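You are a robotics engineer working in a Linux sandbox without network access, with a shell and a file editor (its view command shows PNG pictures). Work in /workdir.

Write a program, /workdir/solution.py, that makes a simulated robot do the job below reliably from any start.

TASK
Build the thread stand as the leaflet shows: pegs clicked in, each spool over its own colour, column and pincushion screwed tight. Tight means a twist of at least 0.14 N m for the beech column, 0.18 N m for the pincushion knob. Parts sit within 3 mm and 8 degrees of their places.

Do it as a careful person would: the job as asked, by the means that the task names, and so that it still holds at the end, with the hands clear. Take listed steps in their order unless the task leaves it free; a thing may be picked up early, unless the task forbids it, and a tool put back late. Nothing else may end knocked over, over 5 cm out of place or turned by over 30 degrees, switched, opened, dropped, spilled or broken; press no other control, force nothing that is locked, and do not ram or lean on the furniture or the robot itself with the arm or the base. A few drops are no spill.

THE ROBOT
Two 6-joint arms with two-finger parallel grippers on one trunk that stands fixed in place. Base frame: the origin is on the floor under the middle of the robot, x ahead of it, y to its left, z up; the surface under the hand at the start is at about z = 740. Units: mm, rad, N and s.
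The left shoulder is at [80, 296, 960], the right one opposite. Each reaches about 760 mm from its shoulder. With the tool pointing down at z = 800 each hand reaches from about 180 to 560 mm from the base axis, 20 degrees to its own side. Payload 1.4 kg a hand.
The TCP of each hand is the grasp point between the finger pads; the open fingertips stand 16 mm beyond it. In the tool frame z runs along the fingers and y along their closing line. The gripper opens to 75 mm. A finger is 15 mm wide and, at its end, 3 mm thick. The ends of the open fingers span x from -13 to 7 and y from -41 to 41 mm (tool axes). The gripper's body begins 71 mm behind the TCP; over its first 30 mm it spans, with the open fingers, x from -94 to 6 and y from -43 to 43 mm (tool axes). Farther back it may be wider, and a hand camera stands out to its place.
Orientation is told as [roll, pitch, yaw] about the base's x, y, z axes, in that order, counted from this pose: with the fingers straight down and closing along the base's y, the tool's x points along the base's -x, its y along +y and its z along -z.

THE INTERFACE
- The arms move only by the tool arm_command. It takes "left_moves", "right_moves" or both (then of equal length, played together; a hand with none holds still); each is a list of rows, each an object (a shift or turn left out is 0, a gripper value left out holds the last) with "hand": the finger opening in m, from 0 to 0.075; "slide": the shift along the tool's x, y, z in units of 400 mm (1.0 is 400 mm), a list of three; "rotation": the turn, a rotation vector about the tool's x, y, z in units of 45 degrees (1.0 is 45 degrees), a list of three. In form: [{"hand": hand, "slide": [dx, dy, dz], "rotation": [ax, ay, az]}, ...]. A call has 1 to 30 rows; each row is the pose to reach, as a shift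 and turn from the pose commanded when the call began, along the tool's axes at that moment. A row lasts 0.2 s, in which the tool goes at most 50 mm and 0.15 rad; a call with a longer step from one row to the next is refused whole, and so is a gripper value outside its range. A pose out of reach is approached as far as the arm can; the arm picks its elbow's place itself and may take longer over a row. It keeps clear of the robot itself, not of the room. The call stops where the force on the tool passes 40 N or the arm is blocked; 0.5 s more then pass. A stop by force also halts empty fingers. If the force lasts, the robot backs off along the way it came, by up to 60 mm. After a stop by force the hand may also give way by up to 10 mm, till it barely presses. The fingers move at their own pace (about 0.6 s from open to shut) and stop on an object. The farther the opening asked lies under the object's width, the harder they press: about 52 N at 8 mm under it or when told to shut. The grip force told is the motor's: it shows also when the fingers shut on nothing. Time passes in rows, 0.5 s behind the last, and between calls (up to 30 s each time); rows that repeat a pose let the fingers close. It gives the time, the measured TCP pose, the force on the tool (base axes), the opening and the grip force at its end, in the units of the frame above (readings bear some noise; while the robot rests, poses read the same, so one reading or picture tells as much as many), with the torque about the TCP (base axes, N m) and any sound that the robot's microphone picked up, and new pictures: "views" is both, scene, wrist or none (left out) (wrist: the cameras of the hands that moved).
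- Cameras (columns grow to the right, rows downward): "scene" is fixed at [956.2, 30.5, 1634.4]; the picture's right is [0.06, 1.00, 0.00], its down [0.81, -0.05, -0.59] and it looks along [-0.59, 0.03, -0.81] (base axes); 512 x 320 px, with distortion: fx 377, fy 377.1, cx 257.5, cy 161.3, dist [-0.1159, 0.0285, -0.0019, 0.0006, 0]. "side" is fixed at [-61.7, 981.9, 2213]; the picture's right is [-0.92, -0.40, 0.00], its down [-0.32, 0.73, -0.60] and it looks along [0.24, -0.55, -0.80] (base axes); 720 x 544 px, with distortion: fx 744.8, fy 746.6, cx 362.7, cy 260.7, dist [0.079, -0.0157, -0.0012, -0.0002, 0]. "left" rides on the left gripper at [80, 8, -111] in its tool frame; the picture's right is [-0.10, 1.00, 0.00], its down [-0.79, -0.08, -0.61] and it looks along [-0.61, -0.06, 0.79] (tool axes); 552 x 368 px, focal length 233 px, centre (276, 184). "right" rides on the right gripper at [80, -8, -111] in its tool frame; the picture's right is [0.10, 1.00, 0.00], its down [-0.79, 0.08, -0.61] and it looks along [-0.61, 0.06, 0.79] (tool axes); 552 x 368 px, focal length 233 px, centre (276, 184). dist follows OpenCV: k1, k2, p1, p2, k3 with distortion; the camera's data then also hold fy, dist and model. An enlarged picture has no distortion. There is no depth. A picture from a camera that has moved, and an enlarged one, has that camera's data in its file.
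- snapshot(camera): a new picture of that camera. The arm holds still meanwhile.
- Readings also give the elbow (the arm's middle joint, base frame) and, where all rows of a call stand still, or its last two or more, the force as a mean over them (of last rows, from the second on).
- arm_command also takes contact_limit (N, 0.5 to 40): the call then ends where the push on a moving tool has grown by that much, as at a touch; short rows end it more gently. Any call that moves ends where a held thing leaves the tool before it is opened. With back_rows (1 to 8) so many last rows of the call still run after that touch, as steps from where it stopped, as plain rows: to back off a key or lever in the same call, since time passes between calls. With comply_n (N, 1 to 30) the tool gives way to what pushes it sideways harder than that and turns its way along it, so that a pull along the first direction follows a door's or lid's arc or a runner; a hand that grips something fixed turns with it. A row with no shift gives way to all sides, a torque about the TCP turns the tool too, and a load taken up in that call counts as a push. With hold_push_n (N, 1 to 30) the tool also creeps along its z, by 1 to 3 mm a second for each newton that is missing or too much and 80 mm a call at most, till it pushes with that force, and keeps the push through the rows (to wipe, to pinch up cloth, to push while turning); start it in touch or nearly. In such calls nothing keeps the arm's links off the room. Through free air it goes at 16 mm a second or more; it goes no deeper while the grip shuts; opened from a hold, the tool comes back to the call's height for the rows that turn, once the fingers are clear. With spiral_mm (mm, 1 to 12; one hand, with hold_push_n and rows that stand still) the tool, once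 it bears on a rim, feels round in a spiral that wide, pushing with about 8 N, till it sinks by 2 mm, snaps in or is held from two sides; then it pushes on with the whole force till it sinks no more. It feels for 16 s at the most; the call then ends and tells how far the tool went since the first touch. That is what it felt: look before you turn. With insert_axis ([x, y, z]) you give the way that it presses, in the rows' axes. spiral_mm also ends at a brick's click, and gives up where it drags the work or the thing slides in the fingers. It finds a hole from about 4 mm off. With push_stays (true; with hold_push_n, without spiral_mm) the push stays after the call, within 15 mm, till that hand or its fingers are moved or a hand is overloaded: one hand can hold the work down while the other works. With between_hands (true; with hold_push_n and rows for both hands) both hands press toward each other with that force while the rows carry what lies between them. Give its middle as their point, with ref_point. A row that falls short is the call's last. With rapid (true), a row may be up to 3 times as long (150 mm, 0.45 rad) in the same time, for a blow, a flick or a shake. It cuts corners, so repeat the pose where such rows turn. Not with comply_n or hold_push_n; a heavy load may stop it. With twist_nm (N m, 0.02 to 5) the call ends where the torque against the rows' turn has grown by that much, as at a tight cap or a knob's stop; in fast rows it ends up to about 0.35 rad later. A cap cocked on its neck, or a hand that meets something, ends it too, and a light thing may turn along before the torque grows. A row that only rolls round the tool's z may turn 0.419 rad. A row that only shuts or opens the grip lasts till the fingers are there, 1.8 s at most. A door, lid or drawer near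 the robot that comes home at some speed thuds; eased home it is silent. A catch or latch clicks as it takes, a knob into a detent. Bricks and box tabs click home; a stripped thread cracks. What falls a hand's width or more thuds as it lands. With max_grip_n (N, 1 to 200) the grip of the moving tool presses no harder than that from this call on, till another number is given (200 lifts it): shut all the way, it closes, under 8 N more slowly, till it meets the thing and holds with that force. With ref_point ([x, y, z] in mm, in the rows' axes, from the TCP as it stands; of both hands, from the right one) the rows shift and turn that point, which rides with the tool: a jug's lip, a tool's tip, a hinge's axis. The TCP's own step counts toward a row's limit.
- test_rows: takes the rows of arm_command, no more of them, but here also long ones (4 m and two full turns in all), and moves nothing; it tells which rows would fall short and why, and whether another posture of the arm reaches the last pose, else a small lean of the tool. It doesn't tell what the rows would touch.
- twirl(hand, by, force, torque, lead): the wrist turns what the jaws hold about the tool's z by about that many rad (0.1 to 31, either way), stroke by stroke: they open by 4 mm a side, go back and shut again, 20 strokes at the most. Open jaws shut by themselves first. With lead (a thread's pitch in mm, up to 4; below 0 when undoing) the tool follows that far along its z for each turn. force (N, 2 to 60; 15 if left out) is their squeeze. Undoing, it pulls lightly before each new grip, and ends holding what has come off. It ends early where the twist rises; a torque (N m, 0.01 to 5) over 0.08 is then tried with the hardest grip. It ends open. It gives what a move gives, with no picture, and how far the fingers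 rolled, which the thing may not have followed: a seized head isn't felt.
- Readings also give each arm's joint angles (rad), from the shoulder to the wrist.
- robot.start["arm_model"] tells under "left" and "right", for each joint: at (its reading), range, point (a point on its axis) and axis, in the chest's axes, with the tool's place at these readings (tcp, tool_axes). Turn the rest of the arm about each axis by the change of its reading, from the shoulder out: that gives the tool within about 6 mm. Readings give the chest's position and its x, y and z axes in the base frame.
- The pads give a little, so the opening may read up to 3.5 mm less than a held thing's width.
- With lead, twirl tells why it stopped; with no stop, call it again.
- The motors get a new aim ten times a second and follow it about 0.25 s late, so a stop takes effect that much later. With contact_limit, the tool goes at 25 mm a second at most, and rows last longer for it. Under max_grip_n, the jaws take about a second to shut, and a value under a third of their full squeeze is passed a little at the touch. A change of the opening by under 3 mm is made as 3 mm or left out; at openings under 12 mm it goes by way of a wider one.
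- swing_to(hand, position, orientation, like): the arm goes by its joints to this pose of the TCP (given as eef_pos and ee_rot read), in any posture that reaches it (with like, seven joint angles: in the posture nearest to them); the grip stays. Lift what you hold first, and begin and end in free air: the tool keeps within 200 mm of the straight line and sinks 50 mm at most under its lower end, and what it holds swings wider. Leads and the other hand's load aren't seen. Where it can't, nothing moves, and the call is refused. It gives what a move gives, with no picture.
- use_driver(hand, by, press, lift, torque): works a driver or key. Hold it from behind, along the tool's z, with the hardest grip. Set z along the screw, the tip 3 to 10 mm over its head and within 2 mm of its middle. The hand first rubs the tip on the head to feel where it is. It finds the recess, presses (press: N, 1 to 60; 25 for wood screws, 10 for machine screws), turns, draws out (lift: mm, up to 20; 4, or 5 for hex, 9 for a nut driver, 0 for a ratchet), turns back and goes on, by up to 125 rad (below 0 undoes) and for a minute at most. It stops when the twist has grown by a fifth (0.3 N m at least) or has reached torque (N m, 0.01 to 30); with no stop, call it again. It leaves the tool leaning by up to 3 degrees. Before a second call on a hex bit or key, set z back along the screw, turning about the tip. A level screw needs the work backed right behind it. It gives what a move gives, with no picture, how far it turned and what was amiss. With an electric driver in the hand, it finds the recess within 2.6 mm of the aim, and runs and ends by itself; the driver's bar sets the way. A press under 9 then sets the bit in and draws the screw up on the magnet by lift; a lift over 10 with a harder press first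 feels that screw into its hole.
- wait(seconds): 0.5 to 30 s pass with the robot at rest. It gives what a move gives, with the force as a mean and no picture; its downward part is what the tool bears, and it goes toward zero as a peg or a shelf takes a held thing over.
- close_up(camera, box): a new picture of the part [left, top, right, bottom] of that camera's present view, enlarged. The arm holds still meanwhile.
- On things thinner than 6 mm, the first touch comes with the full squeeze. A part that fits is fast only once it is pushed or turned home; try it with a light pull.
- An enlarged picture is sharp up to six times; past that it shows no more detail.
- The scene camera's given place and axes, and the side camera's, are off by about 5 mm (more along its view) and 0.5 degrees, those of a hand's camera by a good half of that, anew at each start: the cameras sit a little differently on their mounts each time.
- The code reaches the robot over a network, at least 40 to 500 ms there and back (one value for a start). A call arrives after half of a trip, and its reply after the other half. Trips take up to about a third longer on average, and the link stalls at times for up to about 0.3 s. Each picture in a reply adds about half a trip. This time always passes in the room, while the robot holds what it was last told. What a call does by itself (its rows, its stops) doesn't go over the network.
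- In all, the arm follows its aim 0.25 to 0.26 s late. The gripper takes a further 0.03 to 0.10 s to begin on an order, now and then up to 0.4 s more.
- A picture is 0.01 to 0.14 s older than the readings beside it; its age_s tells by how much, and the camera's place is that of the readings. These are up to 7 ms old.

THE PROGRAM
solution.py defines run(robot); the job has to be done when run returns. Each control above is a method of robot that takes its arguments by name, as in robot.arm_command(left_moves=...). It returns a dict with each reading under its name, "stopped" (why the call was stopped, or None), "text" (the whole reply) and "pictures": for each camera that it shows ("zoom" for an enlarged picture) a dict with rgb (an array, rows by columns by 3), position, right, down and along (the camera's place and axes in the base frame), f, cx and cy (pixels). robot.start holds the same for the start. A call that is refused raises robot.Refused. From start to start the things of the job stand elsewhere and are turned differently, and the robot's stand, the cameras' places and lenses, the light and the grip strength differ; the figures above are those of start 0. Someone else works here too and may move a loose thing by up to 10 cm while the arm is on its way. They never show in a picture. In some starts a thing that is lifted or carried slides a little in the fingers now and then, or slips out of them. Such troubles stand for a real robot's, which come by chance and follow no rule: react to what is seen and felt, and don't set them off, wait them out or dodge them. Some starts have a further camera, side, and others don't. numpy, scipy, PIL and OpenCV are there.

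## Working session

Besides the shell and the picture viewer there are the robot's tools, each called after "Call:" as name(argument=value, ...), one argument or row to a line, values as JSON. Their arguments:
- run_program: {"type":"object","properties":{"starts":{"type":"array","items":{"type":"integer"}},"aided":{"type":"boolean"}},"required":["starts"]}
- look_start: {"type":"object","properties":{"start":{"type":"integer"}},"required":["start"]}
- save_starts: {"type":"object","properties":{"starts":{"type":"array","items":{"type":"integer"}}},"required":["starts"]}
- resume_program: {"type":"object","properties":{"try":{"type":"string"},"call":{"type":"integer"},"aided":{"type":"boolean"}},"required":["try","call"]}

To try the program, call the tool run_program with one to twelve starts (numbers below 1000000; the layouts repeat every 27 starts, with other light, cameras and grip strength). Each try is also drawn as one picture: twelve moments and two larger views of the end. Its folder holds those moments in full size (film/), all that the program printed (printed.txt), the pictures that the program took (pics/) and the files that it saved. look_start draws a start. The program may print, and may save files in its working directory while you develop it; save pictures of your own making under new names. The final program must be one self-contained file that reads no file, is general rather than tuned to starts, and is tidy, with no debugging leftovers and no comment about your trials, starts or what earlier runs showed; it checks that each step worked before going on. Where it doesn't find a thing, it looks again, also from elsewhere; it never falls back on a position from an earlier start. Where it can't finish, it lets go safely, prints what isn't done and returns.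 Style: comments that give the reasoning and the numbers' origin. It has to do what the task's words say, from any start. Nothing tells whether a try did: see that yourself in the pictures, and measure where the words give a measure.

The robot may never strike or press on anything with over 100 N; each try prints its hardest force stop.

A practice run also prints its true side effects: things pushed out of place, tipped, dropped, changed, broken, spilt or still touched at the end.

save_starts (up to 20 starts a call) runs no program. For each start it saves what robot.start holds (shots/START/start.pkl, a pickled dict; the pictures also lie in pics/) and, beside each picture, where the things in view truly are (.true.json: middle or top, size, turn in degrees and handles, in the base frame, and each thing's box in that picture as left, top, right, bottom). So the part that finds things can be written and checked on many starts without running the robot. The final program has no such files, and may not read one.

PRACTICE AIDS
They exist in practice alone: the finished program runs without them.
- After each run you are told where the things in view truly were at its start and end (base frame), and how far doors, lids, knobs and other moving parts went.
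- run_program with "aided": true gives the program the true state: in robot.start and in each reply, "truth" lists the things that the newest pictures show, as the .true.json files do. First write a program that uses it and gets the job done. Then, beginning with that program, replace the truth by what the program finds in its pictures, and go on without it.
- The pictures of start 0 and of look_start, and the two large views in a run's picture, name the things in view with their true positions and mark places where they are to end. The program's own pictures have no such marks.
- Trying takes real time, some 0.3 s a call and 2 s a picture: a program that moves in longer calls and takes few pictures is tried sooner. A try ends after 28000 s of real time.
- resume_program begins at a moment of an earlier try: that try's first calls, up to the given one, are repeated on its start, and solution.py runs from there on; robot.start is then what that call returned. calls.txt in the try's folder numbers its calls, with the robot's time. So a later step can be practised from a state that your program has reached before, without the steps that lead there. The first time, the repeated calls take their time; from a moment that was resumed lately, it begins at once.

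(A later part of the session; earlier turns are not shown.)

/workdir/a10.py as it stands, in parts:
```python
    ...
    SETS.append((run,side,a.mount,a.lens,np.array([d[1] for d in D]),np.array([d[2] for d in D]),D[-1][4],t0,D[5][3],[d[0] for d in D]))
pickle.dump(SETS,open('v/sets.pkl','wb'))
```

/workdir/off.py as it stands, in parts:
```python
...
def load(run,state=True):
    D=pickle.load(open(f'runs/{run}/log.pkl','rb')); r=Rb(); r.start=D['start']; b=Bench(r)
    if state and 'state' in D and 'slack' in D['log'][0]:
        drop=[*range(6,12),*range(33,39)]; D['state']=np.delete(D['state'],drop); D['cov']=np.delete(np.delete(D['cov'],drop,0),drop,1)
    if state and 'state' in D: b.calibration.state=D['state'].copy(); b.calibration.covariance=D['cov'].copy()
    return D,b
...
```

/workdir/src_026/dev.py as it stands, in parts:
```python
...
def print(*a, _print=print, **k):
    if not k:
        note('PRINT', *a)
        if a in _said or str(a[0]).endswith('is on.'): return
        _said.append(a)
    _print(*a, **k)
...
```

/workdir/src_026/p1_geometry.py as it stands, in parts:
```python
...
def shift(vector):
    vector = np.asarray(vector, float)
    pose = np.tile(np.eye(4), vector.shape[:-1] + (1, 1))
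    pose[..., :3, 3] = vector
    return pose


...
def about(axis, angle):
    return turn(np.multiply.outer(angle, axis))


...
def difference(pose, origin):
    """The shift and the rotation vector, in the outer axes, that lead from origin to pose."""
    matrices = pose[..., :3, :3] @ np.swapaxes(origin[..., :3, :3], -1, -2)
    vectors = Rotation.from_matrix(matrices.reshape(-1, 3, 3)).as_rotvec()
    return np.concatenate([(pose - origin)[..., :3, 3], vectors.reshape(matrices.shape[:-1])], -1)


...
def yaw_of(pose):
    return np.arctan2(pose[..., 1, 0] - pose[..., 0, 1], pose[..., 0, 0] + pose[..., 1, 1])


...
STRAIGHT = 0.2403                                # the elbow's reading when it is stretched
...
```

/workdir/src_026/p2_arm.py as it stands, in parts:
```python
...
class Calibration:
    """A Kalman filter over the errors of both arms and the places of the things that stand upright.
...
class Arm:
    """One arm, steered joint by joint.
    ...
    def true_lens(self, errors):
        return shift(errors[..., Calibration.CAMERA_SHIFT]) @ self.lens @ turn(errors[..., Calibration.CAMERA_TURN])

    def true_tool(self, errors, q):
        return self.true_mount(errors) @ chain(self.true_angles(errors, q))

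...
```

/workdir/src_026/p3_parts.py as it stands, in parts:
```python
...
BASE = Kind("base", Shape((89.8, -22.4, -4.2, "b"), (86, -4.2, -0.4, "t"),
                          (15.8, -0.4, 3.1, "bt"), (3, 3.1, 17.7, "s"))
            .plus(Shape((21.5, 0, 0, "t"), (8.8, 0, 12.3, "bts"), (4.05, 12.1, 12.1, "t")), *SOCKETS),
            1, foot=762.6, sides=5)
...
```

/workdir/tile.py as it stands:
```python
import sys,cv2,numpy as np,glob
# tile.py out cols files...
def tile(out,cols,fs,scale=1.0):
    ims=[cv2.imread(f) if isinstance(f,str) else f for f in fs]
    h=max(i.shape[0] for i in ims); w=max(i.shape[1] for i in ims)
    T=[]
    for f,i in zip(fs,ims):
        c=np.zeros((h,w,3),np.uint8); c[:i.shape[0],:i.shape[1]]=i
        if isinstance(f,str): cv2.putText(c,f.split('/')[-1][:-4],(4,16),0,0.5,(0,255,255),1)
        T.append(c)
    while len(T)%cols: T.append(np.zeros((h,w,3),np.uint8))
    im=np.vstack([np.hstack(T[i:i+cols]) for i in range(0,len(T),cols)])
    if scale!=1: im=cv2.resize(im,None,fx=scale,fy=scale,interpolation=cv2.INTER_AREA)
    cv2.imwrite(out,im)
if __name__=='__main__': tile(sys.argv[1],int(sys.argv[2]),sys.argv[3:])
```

```bash
cd /workdir
sed -n 484,560p runs/026_start12/notes.txt | cut -c1-150 | grep -v "base base"; cat src/p6_find.py
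```

```text
   line_up aside 1.2 tilt 0.2 height 7.4
   aimed [-0.1  0.3]
   lowered [-2.9 -0.4 -7. ] [-5.7 -4.3  0.6]
   slid [ 0.6 -2.2  1.5] [ 4.8  3.9 -0.1]
     #212 inspect shelf sup 0.67 cov 0.86 [-0.1 -0.2  0.1] [-0.   0.1 -3.7] T(321 -4 849 y-25 t0)
     #213 inspect bobbin sup 0.64 cov 0.64 [0.2 0.3 0.7] [0.  0.1 3.9] T(341 -32 849 y-173 t0)
   excess 0.907207609651561
PRINT The bobbin is on.
PLAN bobbin call 605 t=1224 real 1761 [(np.float64(3.4), 'right', -20)]
     #214 spot bobbin sup 0.82 cov 1.00 [3.7 0.5 0.4] [ 2.9 -8.6 -0. ] T(209 -212 750 y175 t0)
      new slots bobbin True
PRINT Setback: the bobbin can't be taken as planned.
SETBACK the bobbin can't be taken as planned call 608 t=1235 real 1769
PLAN bobbin call 609 t=1240 real 1774 []
stop over bobbin right -0.5235987755982988 [ 305.8 -199.3  744. ]
     #215 spot bobbin sup 0.78 cov 1.00 [ 0.3 -0.3  0. ] [-0.1  0.2 -0. ] T(209 -212 750 y175 t0)
   down [2.  1.2 0.8] [ 0.4 -0.2 -0.1]
     #216 spot bobbin sup 0.83 cov 1.00 [0.2 0.7 0.2] [ 0.3 -0.1  0. ] T(209 -212 750 y175 t0)
   aimed [1.9 0.6 0.7] [ 0.4 -0.2 -0.1]
   shut bobbin 18.4
     #217 held bobbin sup 0.67 cov 0.76 [-0.  0. -0.] [0. 0. 0.] T(212 -211 781 y175 t1)
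     #218 spot bobbin sup 0.70 cov 1.00 [-0.6 -1.2  1.7] [ 0.2  0.2 -0. ] T(324 -197 750 y177 t0)
      new slots bobbin True
PLAN bobbin call 623 t=1275 real 1818 [(np.float64(1.5), 'right', np.float64(0.0))]
     #219 spot bobbin sup 0.46 cov 1.00 [ 0.7  0.7 -1.4] [ 0.5 -0.6  0. ] T(324 -197 750 y177 t0)
   down [-0.5 -0.5 -0.2] [-0.1  0.2 -0.2]
     #220 spot bobbin sup 0.69 cov 1.00 [ 0.1  0.7 -0.1] [-0.1  0.   0. ] T(324 -197 750 y177 t0)
   aimed [-0.6 -1.2 -0.3] [-0.1  0.2 -0.1]
   shut bobbin 18.6
     #221 held bobbin sup 0.62 cov 0.64 [ 0.1  0.  -0.2] [ 0.  1. -0.] T(325 -198 781 y177 t0)
     #222 held bobbin sup 0.56 cov 0.65 [-0. -0. -0.] [ 0. -0. -0.] T(289 -3 888 y-168 t5)
     #224 inspect shelf sup 0.70 cov 0.62 [-0.1 -0.1 -0.1] [ -0.2  -0.  -43.5] T(321 -4 849 y-25 t0)
   line_up aside 27.3 tilt 6.6 height 20.2
     #225 held bobbin sup 0.57 cov 0.65 [-0. -0. -0.] [-0.  0.  0.] T(294 20 876 y-168 t2)
     #227 inspect shelf sup 0.65 cov 0.81 [ 0.1  0.1 -0. ] [ 0.1  0.1 43.4] T(321 -4 849 y-25 t0)
   line_up aside 26.9 tilt 6.5 height 8.5
     #228 held bobbin sup 0.59 cov 0.65 [-0. -0. -0.] [-0.  0.  0.] T(287 -4 876 y-168 t2)
     #230 inspect shelf sup 0.68 cov 0.57 [-0.1 -0.1  0. ] [ 0.2 -0.1 49.9] T(321 -4 849 y-25 t0)
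   line_up aside 41.7 tilt 9.2 height 7.9
     #231 held bobbin sup 0.57 cov 0.65 [-0. -0. -0.] [-0.  0.  0.] T(303 -30 876 y-168 t2)
     #233 inspect shelf sup 0.69 cov 0.56 [ 0.  -0.  -0.1] [ -0.1  -0.1 -49.9] T(321 -4 849 y-25 t0)
   line_up aside 42.2 tilt 9.3 height 7.9
     #234 held bobbin sup 0.60 cov 0.65 [-0. -0. -0.] [-0. -0.  0.] T(288 -7 875 y-168 t2)
     #236 inspect shelf sup 0.67 cov 0.53 [ 0.1  0.2 -0.1] [ -0.2   0.2 -40.7] T(321 -4 849 y-25 t0)
   line_up aside 28.2 tilt 6.3 height 7.2
     #237 held bobbin sup 0.57 cov 0.65 [-0. -0. -0.] [-0.  0.  0.] T(293 19 875 y-168 t2)
     #239 inspect shelf sup 0.64 cov 0.81 [ 0.1  0.  -0. ] [ 0.2  0.  40.6] T(321 -4 849 y-25 t0)
   line_up aside 25.8 tilt 6.3 height 7.7
     #240 held bobbin sup 0.60 cov 0.65 [-0. -0. -0.] [-0.  0.  0.] T(285 -5 874 y-168 t2)
     #242 inspect shelf sup 0.69 cov 0.55 [-0.2 -0.1  0. ] [ -0.1  -0.2 -37.3] T(321 -4 849 y-25 t0)
   line_up aside 23.6 tilt 5.2 height 6.8
     #243 held bobbin sup 0.57 cov 0.65 [-0. -0. -0.] [-0. -0.  0.] T(292 17 875 y-168 t2)
     #245 inspect shelf sup 0.64 cov 0.81 [ 0.2  0.1 -0.1] [ 0.1  0.2 37.3] T(321 -4 849 y-25 t0)
   line_up aside 24.4 tilt 5.9 height 7.7
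PRINT Setback: the bobbin can't be lined up with its seat.
SETBACK the bobbin can't be lined up with its seat call 663 t=1332 real 1908
PLAN bobbin call 664 t=1334 real 1911 [(np.float64(1.6), 'right', None)]
     #246 held bobbin sup 0.62 cov 0.65 [-0.1 -0.   0. ] [-0.  -0.5 -0.2] T(287 -4 897 y-168 t2)
     #247 held bobbin sup 0.64 cov 0.65 [ 0. -0.  0.] [-0. -0.  0.] T(289 -4 886 y-178 t4)
     #249 inspect shelf sup 0.66 cov 0.58 [-0.2 -0.1  0. ] [  0.1  -0.2 -39.6] T(321 -4 849 y-25 t0)
   line_up aside 26.9 tilt 6.0 height 18.6
     #250 held bobbin sup 0.62 cov 0.65 [ 0. -0.  0.] [-0. -0.  0.] T(294 17 875 y-178 t2)
     #252 inspect shelf sup 0.63 cov 0.72 [ 0.2  0.  -0.1] [ 0.   0.  -0.4] T(321 -4 849 y-25 t0)
   line_up aside 1.9 tilt 0.4 height 7.8
   aimed [ 0.3 -0.5]


# ---------------------------------------------------------------------------------------- finding things

def disc_hues(bench, view):
    """The colours round the five sockets of the base; None where one is hidden."""
    pose, stand = bench.base.pose, bench.stand
    eye, solids = carry(inv(pose), view.eye[None])[0], Shape.of(stand, pose).solids
    rings = np.c_[circle(18.5, 24), np.zeros(24)] + SOCKETS[:, None]
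    return [view.hue(carry(pose, ring[~blocked(ring, eye, solids)]), bench.solids(*stand)) for ring in rings]


def orient(bench, view, sighting):
    """The base looks alike from five sides, but for its colours: turns a sighting to match them, if they show."""
    bench.base.pose = sighting.pose
    hues = disc_hues(bench, view)
    if bench.discs is None:
        if any(hue is None for hue in hues):
            return False
        distances = norm(np.array(hues)[:, None] - np.array(list(HUES.values())), axis=2)
        bench.discs = [list(HUES)[index] for index in linear_sum_assignment(distances ** 2)[1]]
    poses, mismatches = sighting.pose @ about(Z, np.arange(5) * 2 * np.pi / 5), []
    for bench.base.pose in poses:
        errors = [norm(hue - HUES[name]) for hue, name in zip(disc_hues(bench, view), bench.discs) if hue is not None]
        mismatches.append(np.mean(errors) if len(errors) > 1 else np.inf)
    note("   orient", np.round(100 * np.array(mismatches)))  #dev
    bench.base.pose = sighting.pose = poses[np.argmin(mismatches)]
    return np.isfinite(min(mismatches))


def find_base(bench, arm):
    """Searches the base round where it was."""
    base, last, floor = bench.base, bench.base.pose, bench.floor
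    bench.floor = max(floor, bench.top + 15)                  # the stand may be anywhere
    try:
        for aside, yaw in ((0, 0), (0, 0.8), (200, 0), (-200, 0), (0, -0.8)):
            base.pose = shift(aside * Y) @ last
            bench.face(arm, base.place, 400, yaw, 0.3)
            view = bench.look(arm, base, 150)
            sighting = bench.sight_base(view, 150)
            seen(view, "find", base, sighting)  #dev
            if bench.credible(view, BASE, sighting) and orient(bench, view, sighting) and bench.learn(view, base, sighting):
                last = base.pose
                return
        raise Missing("the base can't be found")
    finally:
        base.pose, bench.floor = last, floor


def calibrate(bench, arm):
    """Shows an arm's camera the base from four very different postures, which brings out the arm's errors."""
    find_base(bench, arm)
    for distance, yaw, lean in ((290, -1.1, 0), (290, 1.1, 0), (300, 0, 0.55)):
        bench.face(arm, bench.base.place, distance, yaw, lean)
        bench.sight_fingers(arm)
        if not bench.spot_base(arm, 40):
            find_base(bench, arm)
    hues = disc_hues(bench, bench.look(arm, bench.base, 0))
    # Yellow is left out: how much blue it shows depends on the exposure.
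    casts = [hue - HUES[name] for hue, name in zip(hues, bench.discs) if hue is not None and name != "yellow"]
    arm.cast = arm.cast + np.median(casts or [(0, 0)], axis=0)


def overview(bench, arm, x, y, yaw=0.0):
    """A picture of the table 150 mm round a place."""
    target = np.array([x, y, TRAY])
    bench.face(arm, target, 360, yaw, 0.25)
    view = View.take(arm, np.c_[circle(150, 8), np.zeros(8)] + target)
    seen(view, "survey")  #dev
    return view


def overviews(bench, arm, yaw=0.0):
    """Overlapping pictures of all that an arm can reach on its half of the table."""
    for x, y in ((430, 90), (590, 90), (590, 290), (590, 490), (430, 490), (430, 290), (280, 90), (280, 290), (280, 490)):
        try:
            if x < bench.leaflet + 50:
                yield overview(bench, arm, x, y * arm.sign, yaw)
        except Setback as setback:
            print(setback)


def candidates(bench, views, kinds, tilts, least):
    """What may be loose parts of these kinds in the views, the likeliest first."""
    found, solids = [], bench.solids()
    for view in views:
        view.refresh()
        for kind in kinds:
            for sighting in sweep(view, kind, kind.attitudes(tilts), solids, kind.count + 2):
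                hue = view.band_hue(kind, sighting.pose, solids) if kind.band else None
                # The leaflet's pictures look like parts, too.
                if sighting.quality > least and (kind is SPOOL or reddish(hue)) and sighting.pose[0, 3] < bench.leaflet + 80:
                    found.append((sighting.quality, Thing(kind, sighting.pose, colour_of(kind, hue))))
    return [thing for _, thing in sorted(found, key=lambda one: -one[0])]


def colour_of(kind, hue):
    return min(HUES, key=lambda name: norm(hue - HUES[name])) if kind is SPOOL and hue is not None else None


def welcome(bench, thing):
    """Whether a part that has been sighted is one of those still missing, in a place that is free."""
    alike = [other for other in bench.things if other.kind is thing.kind and other.colour == thing.colour]
    missing = len(alike) < (bool(thing.colour) if thing.kind is SPOOL else thing.kind.count)
    axis = carry(thing.pose, np.outer((0.2, 0.5, 0.8), thing.kind.shape.top * Z))
    return missing and gap(axis, bench.solids()) > min(0.7 * thing.kind.shape.radius, 0.4 * thing.kind.width)


def survey(bench):
    """Calibrates both arms and notes all parts that stand upright. Each is looked at closely before it is taken."""
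    views = []
    for arm in bench.arms[::-1]:
        calibrate(bench, arm)
        if np.isinf(bench.leaflet):
            bench.leaflet = bench.base.place[0] + 190      # it stands a hand's width or more behind the base
        views.extend(overviews(bench, arm))
    for thing in candidates(bench, views, PARTS, [0.0], bench.CREDIBLE + 0.06):
        thing.pose = shift(thing.place) @ about(Z, yaw_of(thing.pose))
        if welcome(bench, thing):
            bench.things.append(thing)
            note("found", thing, thing.place, truth_of(bench, thing))  #dev
    for kind in PARTS:
        while sum(thing.kind is kind for thing in bench.things) < kind.count and gather(bench, views, kind, None):
            pass
    bench.floor = TRAY + 30                                # above the trays' rims and whatever else may lie about
    bench.surveyed = True


def confirm(bench, thing):
    """Takes close looks at a likely part, in whatever way it may stand, lean or lie. Two of them have to agree."""
    kind, arm, sighted = thing.kind, bench.nearest_arm(thing.place), False
    for yaw, lean in ((0.0, 0.15), (0.9, 0.4), (-0.9, 0.3)):
        middle = thing.middle
        try:
            bench.face(arm, middle, 220 + kind.shape.top / 2, yaw, lean)
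        except Setback:
            continue
        if sighted and bench.spot(arm, thing, 8):
            return True
        view = View.take(arm, middle + (max(kind.shape.radius, kind.shape.top / 2) + 16) * grid(*[(-1, 1)] * 3))
        starts = shift([*middle[:2], TRAY - 1]) @ kind.attitudes([0.0, 0.4, 0.8, np.pi / 2])
        sighting = search(view, kind.shape, [thing.pose, *starts], grid(span(12, 1.5), span(12, 1.5), [0]),
                          spread((10, 10, 6), 0.2), bench.solids(), tries=8)
        seen(view, "confirm", thing, sighting)  #dev
        if sighting.support > bench.CREDIBLE + 0.05 and bench.credible(view, kind, sighting):
            thing.colour = colour_of(kind, view.band_hue(kind, sighting.pose, bench.solids()) if kind.band else None)
            sighted = bench.learn(view, thing, sighting)
        elif yaw and not sighted:
            break
    return False


def gather(bench, views, kind, colour):
    """Takes a close look at what may be a missing part in the views. Tells whether one that is wanted is found."""
    for tilts in ([0.0], [np.pi / 2] + [0.6] * (kind is BOBBIN)):
        tried = []
        for thing in candidates(bench, views, [kind], tilts, bench.CREDIBLE - 0.1):
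            if len(tried) < 3 and welcome(bench, thing) and all(norm(thing.middle - place) > 15 for place in tried):
                tried.append(thing.middle)
                if confirm(bench, thing) and welcome(bench, thing):
                    bench.things.append(thing)
                    note("hunted", thing, thing.place, np.degrees(tilt_of(thing.pose)), truth_of(bench, thing))  #dev
                    if colour in (None, thing.colour):
                        return True
    return False


def hunt(bench, kind, colour, near=None):
    """Searches for a missing part: round a place if one is given, then everywhere, then from other sides."""
    def rounds():
        if near is not None:
            for yaw in (0.0, 1.0):
                yield [overview(bench, bench.nearest_arm(near), *near[:2], yaw)]
        for yaw in (0.0, 0.9):
            for arm in sorted(bench.arms, key=lambda arm: arm is not bench.working):
                yield list(overviews(bench, arm, yaw))

    if not any(gather(bench, views, kind, colour) for views in rounds()):
        raise Missing(f"no {Thing(kind, None, colour)} can be found")
```

```bash
cd /workdir && cat ed.py; sed -n 1,58p src/p1_geometry.py; cat mock.py
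```

```text
def sub(f,a,b):
    import glob
    f=glob.glob(f'/workdir/src/{f}*.py')[0]; s=open(f).read(); assert s.count(a)==1,(f,a,s.count(a)); open(f,'w').write(s.replace(a,b))
def between(f,a,b,new):
    import glob
    f=glob.glob(f'/workdir/src/{f}*.py')[0]; s=open(f).read(); i=s.index(a); j=s.index(b,i+1) if b else len(s); open(f,'w').write(s[:i]+new+s[j:])
"""Builds the thread stand in the leaflet's order: column, pegs, spools, shelf, bobbins, pincushion.

The arms are soft and their readings lie centimetres off, so everything rests on the hand cameras.
Models of the parts are fitted to the edges in the pictures. Each such sighting both places the part
and corrects a model of the arm's errors. A part is always measured in the fingers and its seat in
the same view before it goes on, and is looked at again afterwards.

Units are mm, rad, N and N m. A pose is a 4 x 4 matrix; most functions also take stacks of them.
"""
from functools import lru_cache

import cv2
import numpy as np
from scipy.optimize import linear_sum_assignment
from scipy.spatial import ConvexHull
from scipy.spatial.transform import Rotation

X, Y, Z = np.eye(3)
inv = np.linalg.inv
norm = np.linalg.norm


class Setback(Exception):
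    """A step did not work out; the caller may look again and try anew."""
    weight = 1


class Missing(Setback):
    """A search has found nothing. Searching again is less likely to help than repeating another step."""
    weight = 5


# ---------------------------------------------------------------------------------------- poses

def shift(vector):
    vector = np.asarray(vector, float)
    pose = np.tile(np.eye(4), vector.shape[:-1] + (1, 1))
    pose[..., :3, 3] = vector
    return pose


def turn(vector):
    """The pose that turns by a rotation vector."""
    vector = np.asarray(vector, float)
    pose = shift(0 * vector)
    matrices = Rotation.from_rotvec(vector.reshape(-1, 3)).as_matrix()
    pose[..., :3, :3] = matrices.reshape(vector.shape + (3,))
    return pose


def about(axis, angle):
    return turn(np.multiply.outer(angle, axis))


def carry(pose, points):
    return points @ np.swapaxes(pose[..., :3, :3], -1, -2) + pose[..., None, :3, 3]


import sys,pickle,time,os
os.environ['OMP_NUM_THREADS']=os.environ['OPENBLAS_NUM_THREADS']='1'
import lib
from lib import *
from tr import truth
np.set_printoptions(linewidth=200,suppress=True,precision=1)
V='-v' in sys.argv
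class Robot:
    class Refused(Exception): pass
    def __init__(s,n):
        s.start=pickle.load(open(f'shots/{n}/start.pkl','rb')); s.t=0; s.n=0; s.w={'left':75,'right':75}; s.mz=.15; s.text=''; s.worst=99
    def bind(s,b):
        s.b=b; s.arms={a.side:a for a in b.arms}; s.q={a.side:a.reading.copy() for a in b.arms}; s.c={k:v.copy() for k,v in s.q.items()}
    def reply(s):
        r=dict(stopped=None,text=s.text,clock=s.t); s.n+=1
        for k,a in s.arms.items():
            q=s.q[k]; P=a.mount@chain(q)
            r[k+'_joint angles']=[-a.sign*q[0],q[1],0,q[2],q[3],a.sign*q[4]+np.pi/2,a.sign*q[5]]
            r[k+'_eef_pos']=P[:3,3]; r[k+'_ee_rot']=Rotation.from_matrix((P@DOWN)[:3,:3]).as_euler('xyz'); r[k+'_width']=s.w[k]; r[k+'_force']=[0,0,0]; r[k+'_moment']=[0,0,s.mz]
        return r
    def swing_to(s,hand,**kw): s.c[hand]=s.q[hand].copy(); s.t+=1; return s.reply()
    def arm_command(s,**kw):
        k='left' if 'left_moves' in kw else 'right'; rows=kw[k+'_moves']; P0=chain(s.c[k]); a=s.arms[k]
        assert 1<=len(rows)<=30
        last=np.zeros(6)
        for r in rows:
            st=np.r_[np.array(r['slide'])*400,np.array(r['rotation'])*np.pi/4]
            d=difference(displaced(np.eye(4),st),displaced(np.eye(4),last)); last=st
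            assert norm(d[:3])<50 and norm(d[3:])<.15,d
            c=s.c[k]=unchain(P0@displaced(np.eye(4),st)); s.q[k]=np.clip(s.q[k],c-Arm.LAG*.95,c+Arm.LAG*.95)
            if 'hand' in r: s.w[k]=r['hand']*1000
        s.t+=.2*len(rows)+.9
        return s.reply()
def go(n):
    r=Robot(n); B=Bench(r); r.bind(B); log=[]
    def survey(b):
        T=truth(n); cols=list(HUES); b.discs=list(HUES)
        for t in T:
            if 'base' in t['name']: b.base.pose=shift([*t['centre'][:2],BASE.foot])@about(Z,np.radians(t['yaw']-90)); continue
            kind=[k for s,k in (('column',COLUMN),('peg',PEG),('shelf',SHELF),('cotton',SPOOL),('pink',BOBBIN)) if s in t['name']][0]
            if t['tilt']>5: pose=shift([*t['centre'][:2],t['foot_top_z'][0]])@about(Z,np.radians(t['yaw']))@kind.attitudes([np.radians(min(t['tilt'],180-t['tilt']))])[0]
            else: pose=shift([*t['centre'][:2],t['foot_top_z'][0]])@about(Z,np.radians(t['yaw']+90))
            b.things.append(Thing(kind,pose,cols.pop() if kind is SPOOL else None))
        S=np.mean([t.place for t in b.things if t.kind is SPOOL],0)
        b.things.append(Thing(CUSHION,max((shift([S[0]+x,S[1]+y,744]) for x in (-60,0,60) for y in (-90,-40,0)),key=lambda P:min(gap(P[None,:3,3]+5*Z,b.solids()),40))))
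        b.leaflet=b.base.place[0]+190; b.floor=TRAY+30; b.surveyed=True
        log.append('n%d'%len(b.things))
    lib.survey=survey; lib.Bench=lambda robot:B
    B.spot=lambda *a:True; B.spot_base=lambda *a:True; B.gauge=lambda arm:None
    B.inspect=lambda arm,part,high=0:0.0
    def shut(arm,kind): arm.relax(0); r.w[arm.side]=arm.opening=kind.width-1.3; r.k=getattr(r,'k',0)+1; r.mz=.6 if r.k%11==0 else .15; return True
    lib.shut=shut; lib.click_in=lambda *a:True
    def nohunt(*a): raise Setback('hunt')
    lib.hunt=nohunt
    def wrap(name,fmt):
        f=ORIG[name]
        def g(*a):
            out=f(*a); log.append(fmt(out,*a)); return out
        setattr(lib,name,g)
    wrap('pick',lambda o,b,h:'%s%s%d'%(h.thing.kind.name[:2],h.arm.side[0].upper(),round(np.degrees(h.lean))))
    wrap('turn_base',lambda o,b,c,a:'TURN%d'%np.degrees(a)); wrap('set_down',lambda o,*a:'REST')
    wrap('best_stroke',lambda o,*a:'[%s%d:%d]'%(o[0].side[0].upper(),round(np.degrees(o[1])),np.degrees(o[2]-o[3])))
    f=ORIG['rate_places']
    def put(b,arm,seat):
        log.append('(%.1f)'%f(b,arm,seat.kind,arm.held.own,seat.pose)[1].min()); ORIG['put'](b,arm,seat)
    lib.put=put
    lib.print=lambda s:log.append('<'+s+'>') if V or ' is on' not in s else None
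    t0=time.time(); lib.run(r)
    print(n,'t=%d calls %d cpu %d'%(r.t,r.n,time.time()-t0),' '.join(log),flush=True)
ORIG=dict(vars(lib))
for n in sys.argv[1:]:
    if n!='-v': go(int(n))
```

```bash
cd /workdir && cat > a12.py <<'E'
from off import *
from scipy.optimize import least_squares
np.set_printoptions(linewidth=200,suppress=True,precision=1)
for run,side,mount,lens,Q,R,P,t0,e0,N in pickle.load(open('v/sets.pkl','rb'))[:8]:
  a=Arm.__new__(Arm); a.mount,a.lens=mount,lens
  for b0,pw in ((.55,1),(.65,1),(.75,1),(.9,2),(.8,1.5)):
    S=np.r_[Calibration.SPREAD[:21],15,6,4,.005,.015,.012]; S[Calibration.DATUM]*=.01
    ramp=np.maximum(1-(Q[:,2]-STRAIGHT)/b0,0)[:,None]**pw
    def res(x):
        E=np.tile(x[:21],(len(Q),1)); E[:,9:15]+=ramp*x[21:27]
        return difference(a.true_tool(E,Q)@a.true_lens(x[:21])@R, shift([*x[27:29],BASE.foot])@about(Z,x[29]))
    f=lambda x: np.r_[(res(x)/np.repeat([1,.003],3)).ravel(), x[:27]/S]
    r=least_squares(f,np.r_[e0,np.zeros(6),P[:2,3],yaw_of(P)]); x=r.x; e=res(x)
    if side=='left' or b0==.65: print(run,side,b0,pw,'cost %.0f'%r.cost,'rms',e[:,:3].std(0).round(2),'max',abs(e[:,:3]).max(0),x[21:24],np.degrees(x[24:27]))
E
python3 a12.py
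```

```text
026_start1 left 0.55 1 cost 80 rms [0.7 0.6 0.7] max [2.9 1.3 1.8] [14.1  0.1 -0.5] [0.1 1.2 0.8]
026_start1 left 0.65 1 cost 64 rms [0.6 0.5 0.5] max [1.8 1.4 1.6] [14.3 -1.   0.1] [0.1 1.3 0.8]
026_start1 left 0.75 1 cost 92 rms [0.9 0.6 0.7] max [2.6 1.8 2.2] [13.5 -1.5  0.3] [0.1 1.2 0.7]
026_start1 left 0.9 2 cost 74 rms [0.6 0.6 0.6] max [1.9 1.6 1.7] [17.1 -0.9 -0. ] [0.1 1.5 0.9]
026_start1 left 0.8 1.5 cost 73 rms [0.7 0.6 0.6] max [2.  1.6 1.8] [15.8 -1.1  0.1] [0.1 1.4 0.8]
026_start1 right 0.65 1 cost 46 rms [0.6 0.5 0.2] max [1.5 1.3 0.6] [ 0.1  1.4 -2. ] [-0.1 -0.3  0.1]
024_start1 left 0.55 1 cost 108 rms [0.8 0.7 0.7] max [2.5 1.8 1.6] [12.8 -0.9 -1.4] [0.1 1.  0.8]
024_start1 left 0.65 1 cost 83 rms [0.7 0.7 0.5] max [3.2 1.8 1.6] [13.6 -1.8 -0.5] [0.2 1.1 0.8]
024_start1 left 0.75 1 cost 113 rms [0.9 0.8 0.7] max [3.7 2.1 2. ] [13.3 -2.3  0.2] [0.2 1.1 0.7]
024_start1 left 0.9 2 cost 96 rms [0.7 0.7 0.6] max [2.9 1.9 1.9] [16.7 -2.2 -0.7] [0.2 1.3 0.8]
024_start1 left 0.8 1.5 cost 94 rms [0.7 0.7 0.6] max [3.1 1.9 1.9] [15.6 -2.2 -0.4] [0.2 1.2 0.8]
024_start1 right 0.65 1 cost 55 rms [0.6 0.5 0.3] max [1.9 1.1 1. ] [-1.4 -0.8 -0.4] [0.1 0.1 0.2]
026_start0 left 0.55 1 cost 93 rms [0.7 0.8 0.5] max [2.  1.8 1.6] [16.1  2.  -0.2] [ 0.1  1.3 -0.5]
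026_start0 left 0.65 1 cost 80 rms [0.6 0.8 0.4] max [1.8 1.7 1.1] [16.4  1.2  0.8] [ 0.2  1.3 -0.5]
026_start0 left 0.75 1 cost 85 rms [0.6 0.8 0.5] max [1.7 1.6 1.7] [15.4  0.5  1.7] [ 0.3  1.2 -0.4]
026_start0 left 0.9 2 cost 84 rms [0.6 0.8 0.4] max [1.8 1.8 1.2] [19.3  1.   1. ] [ 0.3  1.5 -0.6]
026_start0 left 0.8 1.5 cost 82 rms [0.6 0.8 0.4] max [1.7 1.7 1.3] [17.9  0.9  1.2] [ 0.3  1.4 -0.5]
026_start0 right 0.65 1 cost 47 rms [0.6 0.8 0.4] max [1.6 1.9 1.3] [-3.6  2.3  1.5] [-0.1  0.1 -0.4]
024_start0 left 0.55 1 cost 204 rms [0.7 0.8 0.5] max [2.5 2.4 2. ] [16.3  1.4 -2. ] [ 0.2  0.9 -0.6]
024_start0 left 0.65 1 cost 185 rms [0.5 0.8 0.3] max [1.2 2.4 1. ] [15.4  0.9 -1.5] [ 0.3  0.9 -0.5]
024_start0 left 0.75 1 cost 189 rms [0.5 0.9 0.4] max [1.7 2.4 1.3] [12.7  0.5 -0.9] [ 0.4  0.7 -0.4]
024_start0 left 0.9 2 cost 188 rms [0.5 0.9 0.4] max [1.5 2.4 1.1] [17.3  0.9 -1.8] [ 0.4  0.9 -0.5]
024_start0 left 0.8 1.5 cost 187 rms [0.5 0.9 0.4] max [1.5 2.4 1.1] [15.8  0.8 -1.5] [ 0.4  0.9 -0.5]
024_start0 right 0.65 1 cost 28 rms [0.7 0.7 0.2] max [1.5 1.4 0.7] [ 0.9  2.6 -1.1] [ 0.1  0.1 -0.1]
```

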